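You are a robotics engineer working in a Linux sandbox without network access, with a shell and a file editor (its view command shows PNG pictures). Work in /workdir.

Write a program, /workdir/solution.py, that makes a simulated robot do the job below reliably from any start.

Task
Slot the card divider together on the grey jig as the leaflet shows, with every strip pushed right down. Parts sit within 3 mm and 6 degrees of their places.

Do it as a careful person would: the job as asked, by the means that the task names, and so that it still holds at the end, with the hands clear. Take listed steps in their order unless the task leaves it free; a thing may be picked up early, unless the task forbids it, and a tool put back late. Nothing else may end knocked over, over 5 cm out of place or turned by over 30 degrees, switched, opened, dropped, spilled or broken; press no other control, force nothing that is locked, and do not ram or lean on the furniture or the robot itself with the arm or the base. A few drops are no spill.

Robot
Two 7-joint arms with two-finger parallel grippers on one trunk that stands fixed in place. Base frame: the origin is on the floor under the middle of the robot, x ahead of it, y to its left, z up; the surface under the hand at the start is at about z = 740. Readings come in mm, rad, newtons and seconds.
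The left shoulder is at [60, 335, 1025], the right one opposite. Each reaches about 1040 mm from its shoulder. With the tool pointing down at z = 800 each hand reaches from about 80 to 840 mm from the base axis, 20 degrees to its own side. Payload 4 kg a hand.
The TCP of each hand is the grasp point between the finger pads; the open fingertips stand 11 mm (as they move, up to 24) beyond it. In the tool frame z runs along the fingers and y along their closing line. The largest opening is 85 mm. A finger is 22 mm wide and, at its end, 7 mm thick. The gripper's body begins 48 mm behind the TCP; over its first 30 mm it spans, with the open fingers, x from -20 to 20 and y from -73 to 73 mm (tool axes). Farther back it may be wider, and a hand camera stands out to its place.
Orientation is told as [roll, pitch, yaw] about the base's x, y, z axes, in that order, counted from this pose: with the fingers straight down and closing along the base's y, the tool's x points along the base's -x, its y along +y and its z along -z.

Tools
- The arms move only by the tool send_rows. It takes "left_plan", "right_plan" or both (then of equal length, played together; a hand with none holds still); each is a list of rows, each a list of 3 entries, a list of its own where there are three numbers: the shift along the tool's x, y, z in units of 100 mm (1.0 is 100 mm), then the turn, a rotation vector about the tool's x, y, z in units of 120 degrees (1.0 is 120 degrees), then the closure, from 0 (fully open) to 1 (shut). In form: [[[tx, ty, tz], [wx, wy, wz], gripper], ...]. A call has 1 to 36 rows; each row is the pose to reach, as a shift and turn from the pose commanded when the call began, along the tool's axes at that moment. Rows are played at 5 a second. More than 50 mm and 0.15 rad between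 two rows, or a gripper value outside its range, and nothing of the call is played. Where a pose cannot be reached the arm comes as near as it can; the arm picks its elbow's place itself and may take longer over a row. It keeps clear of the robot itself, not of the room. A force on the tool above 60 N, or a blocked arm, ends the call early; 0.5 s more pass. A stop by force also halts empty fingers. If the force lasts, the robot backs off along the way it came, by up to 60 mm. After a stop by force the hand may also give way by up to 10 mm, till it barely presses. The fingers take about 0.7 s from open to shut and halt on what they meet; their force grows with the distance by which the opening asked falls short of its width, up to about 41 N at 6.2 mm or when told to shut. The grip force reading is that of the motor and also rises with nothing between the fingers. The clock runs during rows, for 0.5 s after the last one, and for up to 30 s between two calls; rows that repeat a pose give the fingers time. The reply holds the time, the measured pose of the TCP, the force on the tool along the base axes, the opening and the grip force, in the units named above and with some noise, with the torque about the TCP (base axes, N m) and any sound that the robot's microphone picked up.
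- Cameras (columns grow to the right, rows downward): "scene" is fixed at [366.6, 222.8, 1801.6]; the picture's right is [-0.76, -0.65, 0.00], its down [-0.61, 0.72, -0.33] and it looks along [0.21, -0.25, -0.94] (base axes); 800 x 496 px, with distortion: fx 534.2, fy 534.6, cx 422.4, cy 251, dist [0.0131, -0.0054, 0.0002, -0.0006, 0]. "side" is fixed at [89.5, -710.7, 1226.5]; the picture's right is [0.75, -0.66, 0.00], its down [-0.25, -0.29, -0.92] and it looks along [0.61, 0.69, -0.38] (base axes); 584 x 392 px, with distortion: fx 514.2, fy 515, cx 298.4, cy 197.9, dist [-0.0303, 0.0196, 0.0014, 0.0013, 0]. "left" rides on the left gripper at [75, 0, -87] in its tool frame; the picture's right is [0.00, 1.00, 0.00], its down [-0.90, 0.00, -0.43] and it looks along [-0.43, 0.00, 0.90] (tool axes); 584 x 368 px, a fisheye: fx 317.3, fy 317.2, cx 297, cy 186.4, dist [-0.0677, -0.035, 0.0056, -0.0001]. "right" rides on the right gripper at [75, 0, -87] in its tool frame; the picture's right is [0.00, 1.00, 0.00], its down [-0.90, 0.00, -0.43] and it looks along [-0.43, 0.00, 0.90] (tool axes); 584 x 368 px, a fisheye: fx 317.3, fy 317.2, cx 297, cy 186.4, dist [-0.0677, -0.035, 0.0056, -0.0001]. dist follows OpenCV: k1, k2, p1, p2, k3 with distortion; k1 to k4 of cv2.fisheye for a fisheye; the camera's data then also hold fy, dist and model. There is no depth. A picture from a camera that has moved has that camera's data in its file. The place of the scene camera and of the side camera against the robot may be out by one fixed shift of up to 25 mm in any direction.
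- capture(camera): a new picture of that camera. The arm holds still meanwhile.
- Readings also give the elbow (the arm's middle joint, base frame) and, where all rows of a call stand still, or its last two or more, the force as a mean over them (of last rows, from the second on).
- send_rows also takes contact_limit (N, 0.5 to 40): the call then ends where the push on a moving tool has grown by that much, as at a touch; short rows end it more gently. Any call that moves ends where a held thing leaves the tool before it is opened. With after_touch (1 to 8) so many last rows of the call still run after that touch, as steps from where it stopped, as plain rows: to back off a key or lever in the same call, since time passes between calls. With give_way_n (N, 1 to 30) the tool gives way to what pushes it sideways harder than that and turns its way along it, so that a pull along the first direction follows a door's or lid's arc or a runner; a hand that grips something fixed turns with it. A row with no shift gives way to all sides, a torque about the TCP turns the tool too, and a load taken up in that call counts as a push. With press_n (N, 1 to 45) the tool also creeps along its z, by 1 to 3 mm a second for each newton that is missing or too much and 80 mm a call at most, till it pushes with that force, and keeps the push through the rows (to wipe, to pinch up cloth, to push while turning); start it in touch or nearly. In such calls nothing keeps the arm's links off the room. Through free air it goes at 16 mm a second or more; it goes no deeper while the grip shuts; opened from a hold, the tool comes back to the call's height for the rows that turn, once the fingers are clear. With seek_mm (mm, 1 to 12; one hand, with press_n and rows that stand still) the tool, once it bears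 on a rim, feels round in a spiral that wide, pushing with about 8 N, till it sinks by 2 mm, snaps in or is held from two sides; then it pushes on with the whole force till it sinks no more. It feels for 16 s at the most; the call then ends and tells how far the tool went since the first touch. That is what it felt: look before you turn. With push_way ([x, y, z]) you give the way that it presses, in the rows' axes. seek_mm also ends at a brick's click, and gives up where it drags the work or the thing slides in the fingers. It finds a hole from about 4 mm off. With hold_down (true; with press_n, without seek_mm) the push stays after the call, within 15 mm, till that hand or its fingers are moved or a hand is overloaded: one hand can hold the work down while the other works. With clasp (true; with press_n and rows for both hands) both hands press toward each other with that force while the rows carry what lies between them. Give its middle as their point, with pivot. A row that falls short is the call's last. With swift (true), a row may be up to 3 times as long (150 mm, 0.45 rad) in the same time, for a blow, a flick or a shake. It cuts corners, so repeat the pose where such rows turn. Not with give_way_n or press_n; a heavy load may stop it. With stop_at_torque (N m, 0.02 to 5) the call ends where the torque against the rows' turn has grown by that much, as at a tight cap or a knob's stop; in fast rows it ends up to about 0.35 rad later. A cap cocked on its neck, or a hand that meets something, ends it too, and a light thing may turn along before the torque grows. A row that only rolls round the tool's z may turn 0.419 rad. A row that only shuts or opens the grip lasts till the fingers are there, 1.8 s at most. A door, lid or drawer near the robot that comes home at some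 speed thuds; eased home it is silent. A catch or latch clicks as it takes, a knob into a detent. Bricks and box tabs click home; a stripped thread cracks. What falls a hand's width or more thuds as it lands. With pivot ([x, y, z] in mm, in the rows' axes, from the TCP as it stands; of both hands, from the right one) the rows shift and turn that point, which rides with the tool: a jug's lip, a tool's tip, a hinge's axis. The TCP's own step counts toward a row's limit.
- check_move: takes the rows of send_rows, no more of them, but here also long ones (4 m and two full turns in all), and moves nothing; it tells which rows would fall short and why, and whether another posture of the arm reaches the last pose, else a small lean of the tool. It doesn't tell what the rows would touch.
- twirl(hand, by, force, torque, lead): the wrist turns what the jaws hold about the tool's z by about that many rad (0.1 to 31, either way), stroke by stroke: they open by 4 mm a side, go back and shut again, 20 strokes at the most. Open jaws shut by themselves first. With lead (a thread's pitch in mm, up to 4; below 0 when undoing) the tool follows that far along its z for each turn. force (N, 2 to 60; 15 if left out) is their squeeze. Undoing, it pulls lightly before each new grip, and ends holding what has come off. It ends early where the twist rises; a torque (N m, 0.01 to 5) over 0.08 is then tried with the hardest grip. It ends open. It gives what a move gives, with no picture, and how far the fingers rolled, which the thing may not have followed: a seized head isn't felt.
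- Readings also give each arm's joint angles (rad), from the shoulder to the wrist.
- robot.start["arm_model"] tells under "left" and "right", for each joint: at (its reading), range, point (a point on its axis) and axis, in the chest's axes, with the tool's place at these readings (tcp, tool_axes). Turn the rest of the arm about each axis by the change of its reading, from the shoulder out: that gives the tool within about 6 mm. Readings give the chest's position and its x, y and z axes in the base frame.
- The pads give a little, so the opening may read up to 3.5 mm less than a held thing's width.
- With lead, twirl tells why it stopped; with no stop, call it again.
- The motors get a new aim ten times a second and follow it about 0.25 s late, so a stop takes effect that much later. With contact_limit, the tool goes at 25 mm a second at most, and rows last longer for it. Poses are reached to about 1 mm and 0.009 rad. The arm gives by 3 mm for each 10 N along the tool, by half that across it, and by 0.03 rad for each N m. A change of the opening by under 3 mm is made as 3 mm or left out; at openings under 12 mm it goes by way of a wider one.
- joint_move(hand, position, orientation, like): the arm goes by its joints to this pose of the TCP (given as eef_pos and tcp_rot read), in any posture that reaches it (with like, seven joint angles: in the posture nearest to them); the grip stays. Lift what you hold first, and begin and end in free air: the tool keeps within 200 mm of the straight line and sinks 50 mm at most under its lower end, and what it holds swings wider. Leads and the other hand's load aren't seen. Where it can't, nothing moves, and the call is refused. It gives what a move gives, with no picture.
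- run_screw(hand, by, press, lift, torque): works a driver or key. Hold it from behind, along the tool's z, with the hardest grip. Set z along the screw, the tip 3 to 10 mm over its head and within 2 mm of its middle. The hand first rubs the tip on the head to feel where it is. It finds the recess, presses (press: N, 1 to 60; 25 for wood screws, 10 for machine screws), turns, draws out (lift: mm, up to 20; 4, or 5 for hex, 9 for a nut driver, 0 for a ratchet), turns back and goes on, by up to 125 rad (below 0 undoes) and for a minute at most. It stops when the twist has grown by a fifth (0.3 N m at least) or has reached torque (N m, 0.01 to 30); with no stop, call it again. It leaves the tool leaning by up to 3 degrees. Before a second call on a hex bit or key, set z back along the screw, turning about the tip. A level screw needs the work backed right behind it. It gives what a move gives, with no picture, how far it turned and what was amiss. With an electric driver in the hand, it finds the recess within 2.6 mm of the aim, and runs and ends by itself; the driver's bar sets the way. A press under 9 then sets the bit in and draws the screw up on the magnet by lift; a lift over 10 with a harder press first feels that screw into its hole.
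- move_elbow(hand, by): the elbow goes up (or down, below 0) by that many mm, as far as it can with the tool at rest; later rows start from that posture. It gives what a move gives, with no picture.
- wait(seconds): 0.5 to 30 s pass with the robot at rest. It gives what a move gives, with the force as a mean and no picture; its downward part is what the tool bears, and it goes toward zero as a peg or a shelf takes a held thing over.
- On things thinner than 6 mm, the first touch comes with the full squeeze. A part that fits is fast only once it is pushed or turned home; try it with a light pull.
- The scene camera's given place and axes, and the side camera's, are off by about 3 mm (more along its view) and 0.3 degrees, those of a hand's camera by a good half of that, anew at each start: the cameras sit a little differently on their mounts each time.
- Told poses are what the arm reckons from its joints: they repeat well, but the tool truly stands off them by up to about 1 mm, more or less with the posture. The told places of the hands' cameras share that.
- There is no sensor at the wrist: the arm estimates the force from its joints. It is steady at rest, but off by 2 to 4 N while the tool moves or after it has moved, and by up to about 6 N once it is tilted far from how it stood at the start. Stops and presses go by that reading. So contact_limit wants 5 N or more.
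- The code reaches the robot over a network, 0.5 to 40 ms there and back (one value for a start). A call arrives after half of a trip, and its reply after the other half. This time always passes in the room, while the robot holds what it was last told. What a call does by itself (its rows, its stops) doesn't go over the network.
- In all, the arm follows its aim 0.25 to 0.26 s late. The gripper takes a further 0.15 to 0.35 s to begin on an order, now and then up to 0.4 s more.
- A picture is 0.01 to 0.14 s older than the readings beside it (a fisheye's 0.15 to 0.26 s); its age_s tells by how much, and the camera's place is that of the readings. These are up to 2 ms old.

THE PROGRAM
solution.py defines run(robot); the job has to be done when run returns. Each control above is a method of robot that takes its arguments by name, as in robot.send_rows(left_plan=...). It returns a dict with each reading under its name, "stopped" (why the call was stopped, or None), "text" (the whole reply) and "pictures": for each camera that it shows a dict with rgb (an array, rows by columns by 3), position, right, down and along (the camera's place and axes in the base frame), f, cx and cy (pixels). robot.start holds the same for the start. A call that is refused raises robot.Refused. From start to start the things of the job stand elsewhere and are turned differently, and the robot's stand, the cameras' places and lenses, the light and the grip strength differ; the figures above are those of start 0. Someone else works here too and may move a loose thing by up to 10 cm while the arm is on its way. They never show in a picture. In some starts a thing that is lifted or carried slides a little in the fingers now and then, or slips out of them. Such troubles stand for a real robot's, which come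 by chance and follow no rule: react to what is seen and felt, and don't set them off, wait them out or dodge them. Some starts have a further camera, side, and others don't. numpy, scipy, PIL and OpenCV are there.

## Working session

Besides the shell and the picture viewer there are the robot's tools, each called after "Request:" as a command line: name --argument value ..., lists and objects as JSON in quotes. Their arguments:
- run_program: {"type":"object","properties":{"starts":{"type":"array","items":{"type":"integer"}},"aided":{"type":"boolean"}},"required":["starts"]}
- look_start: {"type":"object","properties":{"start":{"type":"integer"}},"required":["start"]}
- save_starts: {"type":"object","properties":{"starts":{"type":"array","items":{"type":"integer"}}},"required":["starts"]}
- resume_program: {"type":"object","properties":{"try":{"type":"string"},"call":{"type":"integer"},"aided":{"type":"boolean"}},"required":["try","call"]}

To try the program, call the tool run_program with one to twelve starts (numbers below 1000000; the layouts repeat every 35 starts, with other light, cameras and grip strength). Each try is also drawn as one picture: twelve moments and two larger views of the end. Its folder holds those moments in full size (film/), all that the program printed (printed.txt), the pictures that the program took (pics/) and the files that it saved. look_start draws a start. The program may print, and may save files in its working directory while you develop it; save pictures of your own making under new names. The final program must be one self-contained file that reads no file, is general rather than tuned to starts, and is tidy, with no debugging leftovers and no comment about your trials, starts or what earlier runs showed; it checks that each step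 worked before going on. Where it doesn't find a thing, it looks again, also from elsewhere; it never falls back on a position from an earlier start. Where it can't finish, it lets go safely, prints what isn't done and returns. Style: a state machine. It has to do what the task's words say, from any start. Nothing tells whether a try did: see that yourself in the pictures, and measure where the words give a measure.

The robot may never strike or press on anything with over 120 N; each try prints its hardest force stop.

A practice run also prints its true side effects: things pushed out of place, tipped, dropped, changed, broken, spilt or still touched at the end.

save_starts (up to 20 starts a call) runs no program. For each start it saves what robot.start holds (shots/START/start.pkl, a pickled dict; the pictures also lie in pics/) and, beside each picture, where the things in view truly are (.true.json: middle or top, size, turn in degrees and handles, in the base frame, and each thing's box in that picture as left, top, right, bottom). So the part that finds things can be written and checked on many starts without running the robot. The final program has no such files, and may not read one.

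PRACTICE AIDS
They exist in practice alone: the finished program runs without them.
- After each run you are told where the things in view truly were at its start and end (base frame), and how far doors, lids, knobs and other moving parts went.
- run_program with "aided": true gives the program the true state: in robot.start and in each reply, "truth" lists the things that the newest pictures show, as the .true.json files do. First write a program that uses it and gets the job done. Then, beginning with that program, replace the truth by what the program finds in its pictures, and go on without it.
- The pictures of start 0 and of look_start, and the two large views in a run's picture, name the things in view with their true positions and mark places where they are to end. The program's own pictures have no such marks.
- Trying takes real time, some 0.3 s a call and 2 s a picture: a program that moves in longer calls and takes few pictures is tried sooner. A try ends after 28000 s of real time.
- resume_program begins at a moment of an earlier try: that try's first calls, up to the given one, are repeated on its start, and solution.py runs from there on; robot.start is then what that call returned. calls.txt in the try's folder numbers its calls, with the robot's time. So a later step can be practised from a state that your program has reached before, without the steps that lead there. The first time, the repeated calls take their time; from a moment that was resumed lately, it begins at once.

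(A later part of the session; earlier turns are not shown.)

Request:
resume_program --try "026_start360" --call 22

```text
start 360: the program ran to its end; ended at 119 s after 41 calls; force stops 0; side effects: none; picture: runs/033_start360/film.png
truly, at the start (base frame, mm): divider jig middle [728.0, -134.0, 763.0], turned -90.0 degrees; long divider strip middle [646.0, 195.0, 781.0], turned -94.0 degrees; long divider strip middle [684.0, 193.0, 781.0], turned -94.0 degrees; long divider strip middle [721.0, 190.0, 781.0], turned -94.0 degrees; long divider strip middle [759.0, 187.0, 781.0], turned -94.0 degrees; long divider strip middle [797.0, 184.0, 781.0], turned -94.0 degrees; short divider strip middle [633.0, -425.0, 781.0], turned -90.0 degrees; short divider strip middle [671.0, -425.0, 781.0], turned -90.0 degrees; short divider strip middle [709.0, -425.0, 781.0], turned -90.0 degrees; short divider strip middle [747.0, -425.0, 781.0], turned -90.0 degrees; short divider strip middle [785.0, -425.0, 781.0], turned -90.0 degrees; short divider strip middle [823.0, -425.0, 781.0], turned -90.0 degrees; short strip stand middle [728.0, -425.0, 755.0], turned -90.0 degrees
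truly, at the end (base frame, mm): divider jig middle [728.0, -134.0, 763.0], turned -90.0 degrees; long divider strip middle [646.0, 195.0, 781.0], turned -94.0 degrees; long divider strip middle [684.0, 193.0, 781.0], turned -94.0 degrees; long divider strip middle [721.0, 190.0, 781.0], turned -94.0 degrees; long divider strip middle [759.0, 187.0, 781.0], turned -94.0 degrees; long divider strip middle [797.0, 184.0, 781.0], turned -94.0 degrees; short divider strip middle [633.0, -425.0, 781.0], turned -90.0 degrees; short divider strip middle [671.0, -425.0, 781.0], turned -90.0 degrees; short divider strip middle [709.0, -425.0, 781.0], turned -90.0 degrees; short divider strip middle [747.0, -425.0, 781.0], turned -90.0 degrees; short divider strip middle [785.0, -425.0, 781.0], turned -90.0 degrees; short divider strip middle [823.0, -425.0, 781.0], turned -90.0 degrees; short strip stand middle [728.0, -425.0, 755.0], turned -90.0 degrees
right -6 109 False tips at 36.9 [ 0.  -0.2  0.6] 31.5
right -3 109 True tips at 22.8 [-0.9  0.2  1.3] 31.5
right 0 109 False tips at 34.2 [-1.1  0.2  0.9] 31.2
right 3 109 False tips at 38.2 [ 0.8 -0.2 -1. ] 31.5
right 0 102 False tips at 37.8 [ 0.2  0.1 -0.1] 31.5
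left -6 109 True tips at 22.3 [ 0.7 -0.4  0.4] 31.2
left -3 109 True tips at 22.6 [ 0.2 -0.1  0.1] 30.9
left 0 109 False tips at 38.5 [ 0.5 -0.7  0.6] 31.2
left 3 109 False tips at 38.6 [-0.7  0.2 -0.5] 31.2
left 0 102 False tips at 38.4 [-0.5  0.2 -0. ] 31.2
```

View /workdir/runs/033_start360/right.png

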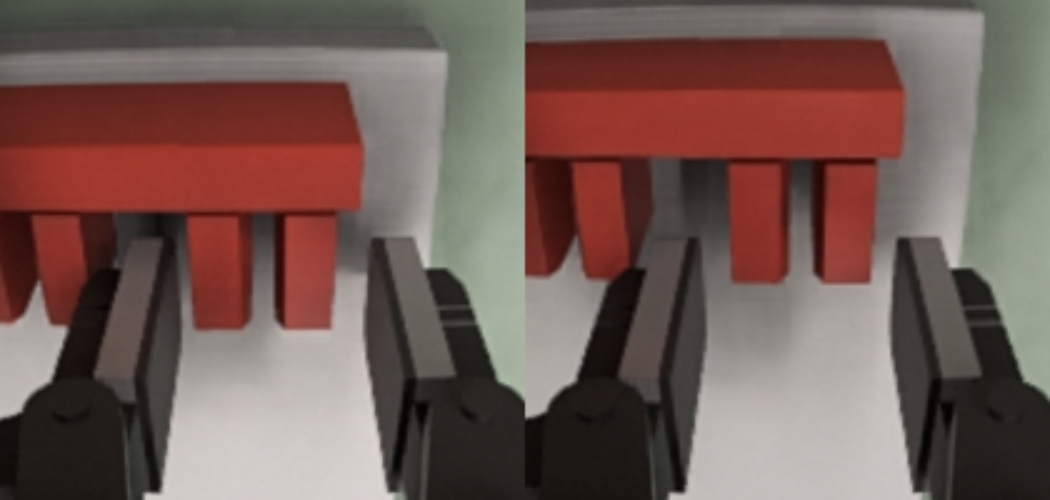

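```bash
cd /workdir && ls && wc -l src/*.py && cat mk.sh
```

```text
cfg.py
collect.py
dev.py
dump.py
e.py
ed.py
ex1.py
ex2.py
ex3.py
ex4.py
ex5.py
ex6.py
hooks.py
lg.py
lg.sh
lib0.py
m1.py
m2.py
mk.sh
mont.py
old
pics
runs
shots
solution.py
src
start0
summ.py
t1.py
t10.py
t11.py
t12.py
t13.py
t14.py
t15.py
t16.py
t17.py
t18.py
t19.py
t2.py
t3.py
t4.py
t5.py
t6.py
t7.py
t8.py
t9.py
v
vis0.py
x1.py
x2.py
x3.py
x4.py
x5.py
x6.py
x7.py
x8.py
  297 src/a_base.py
  239 src/b_sight.py
  135 src/c_motion.py
  119 src/d_stray.py
   69 src/d_take.py
  465 src/e_job.py
 1324 total
#!/bin/sh
# mk.sh            -> final program;  mk.sh hooks.py [more.py] -> practice program
cd /workdir; cat src/[a-y]*.py "$@" > solution.py; python -m pyflakes solution.py 2>/dev/null; python -c "import ast;ast.parse(open('solution.py').read())"; wc -l solution.py
```

```bash
cd /workdir && cat src/a_base.py && cat src/c_motion.py
```

```text
"""Slots the card divider together on its jig, in the order that the leaflet shows.

Lengths are in mm and angles in rad. The jig and the stands have their own frames: y along the
long strips, x across them and away from the robot, z up from the table. A strip's frame lies
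at its middle: x across its faces, y along it, z toward the edge that belongs on top.
"""
from collections import Counter
from contextlib import suppress
from dataclasses import dataclass
from enum import Enum, auto
from functools import partial
from itertools import product

import cv2
import numpy as np
from scipy import ndimage, optimize
from scipy.spatial.transform import Rotation

# ---------------------------------------------------------------- the parts

TABLE_Z, CORNER_CUT = 740.0, 155.0
PITCH = 38.0
HEIGHT, THICKNESS, SLOT_WIDTH, CHAMFER = 70.0, 3.0, 4.0, (4.0, 6.0)
FLUTE = 7.5
JIG_HALF, JIG_FLOOR = (107.5, 145.0), 20.0
FORK_END, FORK_MOUTH, FORK_WIDTH, FORK_TOP = 107.0, 6.0, 22.0, 43.0
WALL_IN, WALL_OUT, WALL_HALF, WALL_TOP = 128.5, 138.5, 91.0, 46.0
STAND_FLOOR, HOLDER_HALF, HOLDER_MOUTH, HOLDER_TOP = 6.0, (8.5, 11.0), 5.0, 30.0
GREEN, GREY, RED, WOOD, CARD = range(5)


@dataclass(frozen=True)
class Kind:
    """A kind of strip, with its stand and the way in which it is handled.

    places: its offsets on the jig, in the leaflet's order.
    side, pick_yaw: the hand that takes it, and that hand's yaw against the strip.
    grip_offset: how far from its middle it is held, toward the hand's camera.
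    """
    name: str
    length: float
    slots: tuple
    slots_up: bool
    places: tuple
    stand_half: tuple
    holder_y: float
    side: str
    pick_yaw: float
    grip_offset: float

    @property
    def rows(self):
        return PITCH * (np.arange(len(self.places)) - (len(self.places) - 1) / 2)


LONG = Kind("long", 254.0, (-95, -57, -19, 19, 57, 95), True, (76, 38, 0, -38, -76),
            (100.0, 135.0), 75.0, "left", np.pi / 2, 0.0)
SHORT = Kind("short", 208.0, (-76, -38, 0, 38, 76), False, (95, -95, 57, 19, -19, -57),
             (117.5, 112.5), 57.0, "right", -np.pi / 2, 19.0)
KINDS = (LONG, SHORT)

# ---------------------------------------------------------------- the robot

SHOULDER = {"left": np.array([60.0, 335.0, 1025.0]), "right": np.array([60.0, -335.0, 1025.0])}
OUTWARD = {"left": 1, "right": -1}
UPPER_ARM, FOREARM, WRIST_BACK = 421.0, 314.0, 309.0
REACH, WRIST_BEND = (258.0, 720.0), 1.88
FULL_OPENING, FINGER_HALF = 85.0, 11.0
CAMERA_IN_TOOL = np.array([75.0, 0.0, -87.0])
CAMERA_LEAN = 0.445
DOWNWARD = np.diag([-1.0, 1.0, -1.0])
X, Y, Z = np.eye(3)


class Trouble(Exception):
    """A step cannot be completed."""


# ---------------------------------------------------------------- geometry

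def turn(axis, angle):
    return Rotation.from_rotvec(np.multiply.outer(angle, axis)).as_matrix()


def unit(vector):
    return vector / np.linalg.norm(vector, axis=-1, keepdims=True)


def wrap(angle, period=2 * np.pi):
    return (angle + period / 2) % period - period / 2


def lattice(*ranges):
    """All combinations of the given values, one to a row."""
    return np.stack(np.meshgrid(*ranges, indexing="ij"), -1).reshape(-1, len(ranges)).astype(float)


def tool_axes(yaw, lean=0.0):
    """Fingers down and turned by yaw, then leaning toward the camera's side by lean."""
    return turn(Z, yaw) @ DOWNWARD @ turn(Y, lean)


@dataclass
class Frame:
    """Where a thing is and how it is turned."""
    origin: np.ndarray
    axes: np.ndarray

    @staticmethod
    def level(x, y, z, yaw):
        return Frame(np.array([x, y, z], float), turn(Z, yaw))

    @property
    def yaw(self):
        return np.arctan2(-self.axes[0, 1], self.axes[1, 1])

    def to_base(self, points):
        return np.asarray(points, float) @ self.axes.T + self.origin

    def to_local(self, points):
        return (np.asarray(points, float) - self.origin) @ self.axes

    def child(self, origin, axes=np.eye(3)):
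        return Frame(self.to_base(origin), self.axes @ axes)

    def shifted(self, shift):
        return Frame(self.origin + shift, self.axes)

    def at_height(self, z):
        return Frame(np.array([*self.origin[:2], z]), self.axes)

    def inverse(self):
        return Frame(-self.origin @ self.axes, self.axes.T)

    def __matmul__(self, inner):
        return self.child(inner.origin, inner.axes)

    def near(self, other, distance, angle=np.inf):
        return (np.linalg.norm(self.origin - other.origin) < distance
                and Rotation.from_matrix(self.axes.T @ other.axes).magnitude() < angle)


ORIGIN = Frame(np.zeros(3), np.eye(3))


def tilt_and_heading(axes):
    """A tool's lean from straight down, as a rotation vector, and its yaw from 0 to 2 pi."""
    tilt = unit(np.cross(-Z, axes[:, 2]) + 1e-12) * np.arccos(np.clip(-axes[2, 2], -1, 1))
    level = turn(tilt, -1.0) @ axes @ DOWNWARD
    return tilt, np.arctan2(level[1, 0], level[0, 0]) % (2 * np.pi)


def way(start, goal, step=45.0, count=1):
    """Tool poses from the start to the goal; the wrist never turns through yaw 0, where its range ends."""
    (tilt, heading), (goal_tilt, goal_heading) = tilt_and_heading(start.axes), tilt_and_heading(goal.axes)
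    angle = np.linalg.norm(goal_tilt - tilt) + abs(goal_heading - heading)
    count = int(np.ceil(max(np.linalg.norm(goal.origin - start.origin) / step, angle / 0.14, count)))
    return [Frame(start.origin + share * (goal.origin - start.origin),
                  turn(tilt + share * (goal_tilt - tilt), 1.0) @ tool_axes(heading + share * (goal_heading - heading)))
            for share in np.arange(1, count + 1) / count]


def wrist_offset(side, tool):
    return tool.to_base(-WRIST_BACK * Z) - SHOULDER[side]


def wrist_bend(side, tool):
    """The angle between the forearm and the tool, with the elbow at its highest."""
    offset = wrist_offset(side, tool)
    span, along = np.linalg.norm(offset), unit(offset)
    angle = np.arccos(np.clip((span ** 2 + FOREARM ** 2 - UPPER_ARM ** 2) / (2 * span * FOREARM), -1, 1))
    return np.arccos((np.cos(angle) * along + np.sin(angle) * unit(along[2] * along - Z)) @ tool.axes[:, 2])


def reachable(side, tool):
    return REACH[0] <= np.linalg.norm(wrist_offset(side, tool)) <= REACH[1] and wrist_bend(side, tool) < WRIST_BEND


def overreach(side, tool):
    """How far a pose has to come toward the robot, along x, to be within reach."""
    ahead, aside, above = wrist_offset(side, tool)
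    return ahead - np.sqrt(max(REACH[1] ** 2 - aside ** 2 - above ** 2, 0))


# ---------------------------------------------------------------- shapes

def block(frame, xs, ys, zs, material):
    """A box between the given bounds of a frame: its own frame, half sizes and material."""
    bounds = np.array([xs, ys, zs], float)
    return frame.child(bounds.mean(1)), np.ptp(bounds, axis=1) / 2, material


def jig_blocks(jig):
    blocks = [block(jig, (-JIG_HALF[0], JIG_HALF[0]), (-JIG_HALF[1], JIG_HALF[1]), (0, JIG_FLOOR), GREY)]
    for end in (-1, 1):
        blocks.append(block(jig, (-WALL_HALF, WALL_HALF), (end * WALL_IN, end * WALL_OUT), (JIG_FLOOR, WALL_TOP), RED))
        blocks += [block(jig, (row + side * FORK_MOUTH / 2, row + side * FORK_WIDTH / 2),
                         (end * FORK_END, end * WALL_IN), (JIG_FLOOR, FORK_TOP), RED)
                   for row, side in product(LONG.rows, (-1, 1))]
    return blocks


def stand_blocks(kind, stand):
    half_x, half_y = kind.stand_half
    return [block(stand, (-half_x, half_x), (-half_y, half_y), (0, STAND_FLOOR), WOOD)] + [
        block(stand, (row + side * HOLDER_MOUTH / 2, row + side * HOLDER_HALF[0]),
              (y - HOLDER_HALF[1], y + HOLDER_HALF[1]), (STAND_FLOOR, HOLDER_TOP), WOOD)
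        for row, side, y in product(kind.rows, (-1, 1), (-kind.holder_y, kind.holder_y))]


def teeth(kind):
    """The stretches between the slots, along the strip."""
    cuts = [slot + side * SLOT_WIDTH / 2 for slot in kind.slots for side in (-1, 1)]
    return np.reshape([-kind.length / 2, *cuts, kind.length / 2], (-1, 2))


def strip_outline(kind):
    """Points along both long edges of a strip, in its own frame."""
    return lattice([0], np.linspace(-0.5, 0.5, 21) * kind.length, (-HEIGHT / 2, HEIGHT / 2))


def strip_blocks(kind, strip):
    faces, slotted = (-THICKNESS / 2, THICKNESS / 2), 1 if kind.slots_up else -1
    edge, shoulder = slotted * HEIGHT / 2, slotted * (HEIGHT / 2 - CHAMFER[1] / 2)
    blocks = [block(strip, faces, (-kind.length / 2, kind.length / 2), (0, -edge), CARD)]
    for start, end in teeth(kind):
        blocks += [block(strip, faces, (start, end), (0, shoulder), CARD),
                   block(strip, faces, (start + CHAMFER[0], end - CHAMFER[0]), (shoulder, edge), CARD)]
    return blocks


def place_in_stand(row):
    return Frame.level(row, 0, STAND_FLOOR + HEIGHT / 2, 0)


def place_on_jig(kind, offset):
    if kind is LONG:
        return Frame.level(offset, 0, JIG_FLOOR + HEIGHT / 2, 0)
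    return Frame.level(0, offset, JIG_FLOOR + HEIGHT / 2, -np.pi / 2)


def grip_on(kind, strip):
    """The tool's pose for holding an upright strip by its top edge."""
    return strip.child((HEIGHT / 2 - 1) * Z, tool_axes(kind.pick_yaw)).child(kind.grip_offset * X)


def same_place(strip, place, slack):
    """Whether a strip stands upright in a place, either way round, and within the slack along it."""
    across, along, up = np.abs(place.to_local(strip.origin))
    axes = place.axes.T @ strip.axes
    return across < 4 and along < slack and up < 5 and abs(axes[1, 1]) > np.cos(0.04) and axes[2, 2] > np.cos(0.2)


def laid_flat(strip):
    """The nearest pose in which a strip lies flat on the table."""
    normal, along = np.sign(strip.axes[2, 0]) * Z, unit(strip.axes[:, 1] * [1, 1, 0])
    return Frame(strip.origin, np.c_[normal, along, np.cross(normal, along)]).at_height(TABLE_Z + THICKNESS / 2)


def clearance(points, blocks, corner=None):
    """The distance from each point to the nearest block, or to the table as far as its corner; below 0 inside."""
    distance = points[..., 2] - TABLE_Z
    if corner:
        distance = np.maximum(distance, corner.to_local(points)[..., 0])
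    for frame, half, _ in blocks:
        excess = np.abs(frame.to_local(points)) - half
        distance = np.minimum(distance, np.linalg.norm(np.maximum(excess, 0), axis=-1) + np.minimum(excess.max(-1), 0))
    return distance


def heights_under(points, blocks, margin):
    """For each point, the top of the highest upright block that lies under it or within the margin of it."""
    heights = np.full(points.shape[:-1], TABLE_Z)
    for frame, half, _ in blocks:
        under = (np.abs(frame.to_local(points)[..., :2]) < half[:2] + margin).all(-1)
        heights = np.where(under, np.maximum(heights, frame.origin[2] + half[2]), heights)
    return heights


def tip_depth(opening):
    """How far the fingertips stand beyond the TCP; they swing forward as they shut."""
    return np.sqrt(57.5 ** 2 - (opening / 2 - 5.5) ** 2) - 33.0


def gripper_balls(opening):
    """The fingers and their links as balls in the tool frame: rows of x, y, z and radius."""
    pad, tip = opening / 2, tip_depth(opening)
    elbow, knuckle = (pad + 25.7, tip - 51), (55.5 + opening / 13, -64 - opening / 4)
    links = [((pad + 3.7, tip - 3.7), (pad + 3.7, tip - 34), 7.3, 3.7), ((pad + 7, tip - 20), elbow, 7.0, 6.0),
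             (elbow, knuckle, 7.0, 7.0), ((pad + 7.7, tip - 44.5), (13.2, -77.5), 13.0, 6.5)]
    return np.array([(x, side * y, z, radius) for start, end, half, radius in links
                     for y, z in np.linspace(start, end, 7) for x in (-half, 0, half) for side in (-1, 1)])


def hand_balls(opening):
    """Like gripper_balls, with the body and the camera behind the fingers."""
    return np.r_[gripper_balls(opening), [(0, 0, -100, 33), (0, 0, -135, 45), (0, 0, -190, 50), (*CAMERA_IN_TOOL, 30)]]


# ---------------------------------------------------------------- moving

FREE_HEIGHT = TABLE_Z + 175.0
TOUCH = 8.0
MAX_ROWS = 36


class Hand:
    """One arm. `aim` is the pose that was last commanded and `tool` the one that was last measured."""

    def __init__(self, robot, side):
        self.robot, self.side = robot, side
        self.opening, self.camera_shift = FULL_OPENING, np.zeros(3)
        self.read(robot.start)
        self.aim = self.tool

    def read(self, reply):
        axes = Rotation.from_euler("xyz", reply[self.side + "_tcp_rot"]).as_matrix() @ DOWNWARD
        self.tool = Frame(np.array(reply[self.side + "_eef_pos"], float), axes)
        self.width = reply[self.side + "_grip_width"]
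        elbow = np.array(reply[self.side + "_elbow"]) - SHOULDER[self.side]
        swing = elbow @ unit(np.cross(Z, wrist_offset(self.side, self.tool)))
        self.awkward = abs(swing) > 170 or reply[self.side + "_joint angles"][5] < 0

    @property
    def holding(self):
        return self.opening == 0 and 1.5 < self.width < 6.0

    def plan(self, poses):
        steps = [self.aim.inverse() @ pose for pose in poses]
        return {self.side + "_plan": [[(step.origin / 100).tolist(),
                                       (Rotation.from_matrix(step.axes).as_rotvec() / np.radians(120)).tolist(),
                                       1 - self.opening / FULL_OPENING] for step in steps]}

    def arrive(self, reply, goal):
        """Books the end of a call; tells whether it ran to its last row."""
        self.read(reply)
        whole = not reply["stopped"] and f"{self.side} hand out of reach" not in reply["text"]
        self.aim = goal if whole else self.tool
        return whole

    def move(self, *goals, step=45.0, rest=0, **options):
        """Goes straight from goal to goal; tells whether it got to the last one."""
        poses = [pose for start, goal in zip((self.aim, *goals), goals) for pose in way(start, goal, step)]
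        poses += poses[-1:] * rest
        return all(self.arrive(self.robot.send_rows(**self.plan(part), **options), part[-1])
                   for part in (poses[first:first + MAX_ROWS] for first in range(0, len(poses), MAX_ROWS)))

    def feel(self, goal, force=TOUCH):
        """Goes slowly toward the goal and stops at a touch; tells whether the way was free."""
        return self.move(goal, step=5.0, contact_limit=force)

    def wiggle(self, depth):
        """Goes down by that much in a widening spiral, so that what it holds slips off a rim into the gap."""
        start, shares = self.aim, np.arange(1, 33) / 32
        offsets = [turn(Z, 9 * np.pi * share) @ X * 3.0 * share - depth * share * Z for share in shares]
        return self.move(*map(start.shifted, offsets), start.shifted(-depth * Z), contact_limit=14.0)

    def grip(self, opening):
        self.opening = opening
        self.move(self.aim, rest=4)

    def travel(self, goal, opening=None):
        """Goes to the goal over the top of everything on the table."""
        raised = [pose.at_height(max(pose.origin[2], FREE_HEIGHT)) for pose in (self.aim, goal)]
        if self.aim.origin[2] < FREE_HEIGHT - 1:
            self.move(self.within_reach(raised[0]))
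        if self.awkward:
            neutral = Frame(np.array([520.0, 330.0 * OUTWARD[self.side], 1040.0]), tool_axes(np.pi))
            self.move(self.within_reach(self.aim.at_height(neutral.origin[2])), neutral)
            self.unwind(neutral)
        self.opening = self.opening if opening is None else opening
        return self.move(self.within_reach(raised[1]), goal, rest=1)

    def within_reach(self, pose):
        """The pose, set more upright and shifted level toward the shoulder or away from it, as far as need be."""
        tilt = tilt_and_heading(pose.axes)[0]
        for share in np.linspace(0, 1, 11):
            eased = Frame(pose.origin, turn(tilt, -share) @ pose.axes)
            offset = wrist_offset(self.side, eased)
            radius = np.linalg.norm(offset[:2])
            limits = np.sqrt(np.maximum(np.square(REACH) - offset[2] ** 2, 0))
            eased = eased.shifted((np.clip(radius, *limits) - radius) * unit(offset * [1, 1, 0]))
            if wrist_bend(self.side, eased) < WRIST_BEND:
                break
        return eased

    def settle(self, goal):
        """Steps on till the measured pose is the wanted one."""
        for _ in range(3):
            if not self.tool.near(goal, 0.4, 0.004):
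                self.move(goal @ self.tool.inverse() @ self.aim, step=10.0, rest=1)

    def unwind(self, goal):
        """Goes to the goal by the joints, into the posture in which the arm works best."""
        orientation = Rotation.from_matrix(goal.axes @ DOWNWARD).as_euler("xyz").tolist()
        posture = [0.1, 0.5, -0.4, 1.4, 0.2, 1.3, -0.5 * OUTWARD[self.side]]
        with suppress(self.robot.Refused):
            self.arrive(self.robot.joint_move(hand=self.side, position=goal.origin.tolist(), orientation=orientation, like=posture), goal)
        self.move(goal, rest=1)

    def park(self):
        goal = Frame(np.array([420.0, 470.0 * OUTWARD[self.side], 1000.0]), tool_axes(np.pi))
        if not self.aim.near(goal, 5.0):
            self.travel(goal)

    def look(self):
        return View(self.robot.capture(camera=self.side)["pictures"][self.side], self)

    def look_around(self, point):
        """Views of a point from above and from four sides; for those the tool stays nearly upright."""
        offsets = [(-110, -100), (110, -100), (110, 100), (-110, 100)]
        yaws = [np.pi + np.clip(np.arctan2(aside, ahead), -1.8, 1.8) for ahead, aside in offsets]
        slanted = [self.look_down(point, yaw, 330.0, offset) for yaw, offset in zip(yaws, offsets)]
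        return [self.look_down(point, 1.5 * np.pi if point[0] < 500 else np.pi, 330.0), *slanted]

    def look_down(self, point, yaw, height=305.0, offset=(0, 0)):
        """A view down from this height above the table, as near as the arm gets; with an offset, a slanted one."""
        offset = np.array([*offset, 0.0])
        slant = turn(np.cross(Z, offset), 1 / height)
        camera = Frame(np.array([*point[:2], TABLE_Z + height]) + offset, slant @ tool_axes(yaw, CAMERA_LEAN))
        self.travel(self.within_reach(camera.child(-CAMERA_IN_TOOL)), FULL_OPENING)
        return self.look()


def move_together(hands, goals, step=45.0, **options):
    """Moves both hands in step, each straight to its goal."""
    count = min(max(len(way(hand.aim, goal, step)) for hand, goal in zip(hands, goals)), MAX_ROWS)
    plans = {}
    for hand, goal in zip(hands, goals):
        plans.update(hand.plan(way(hand.aim, goal, np.inf, count)))
    reply = hands[0].robot.send_rows(**plans, **options)
    return all([hand.arrive(reply, goal) for hand, goal in zip(hands, goals)])
```

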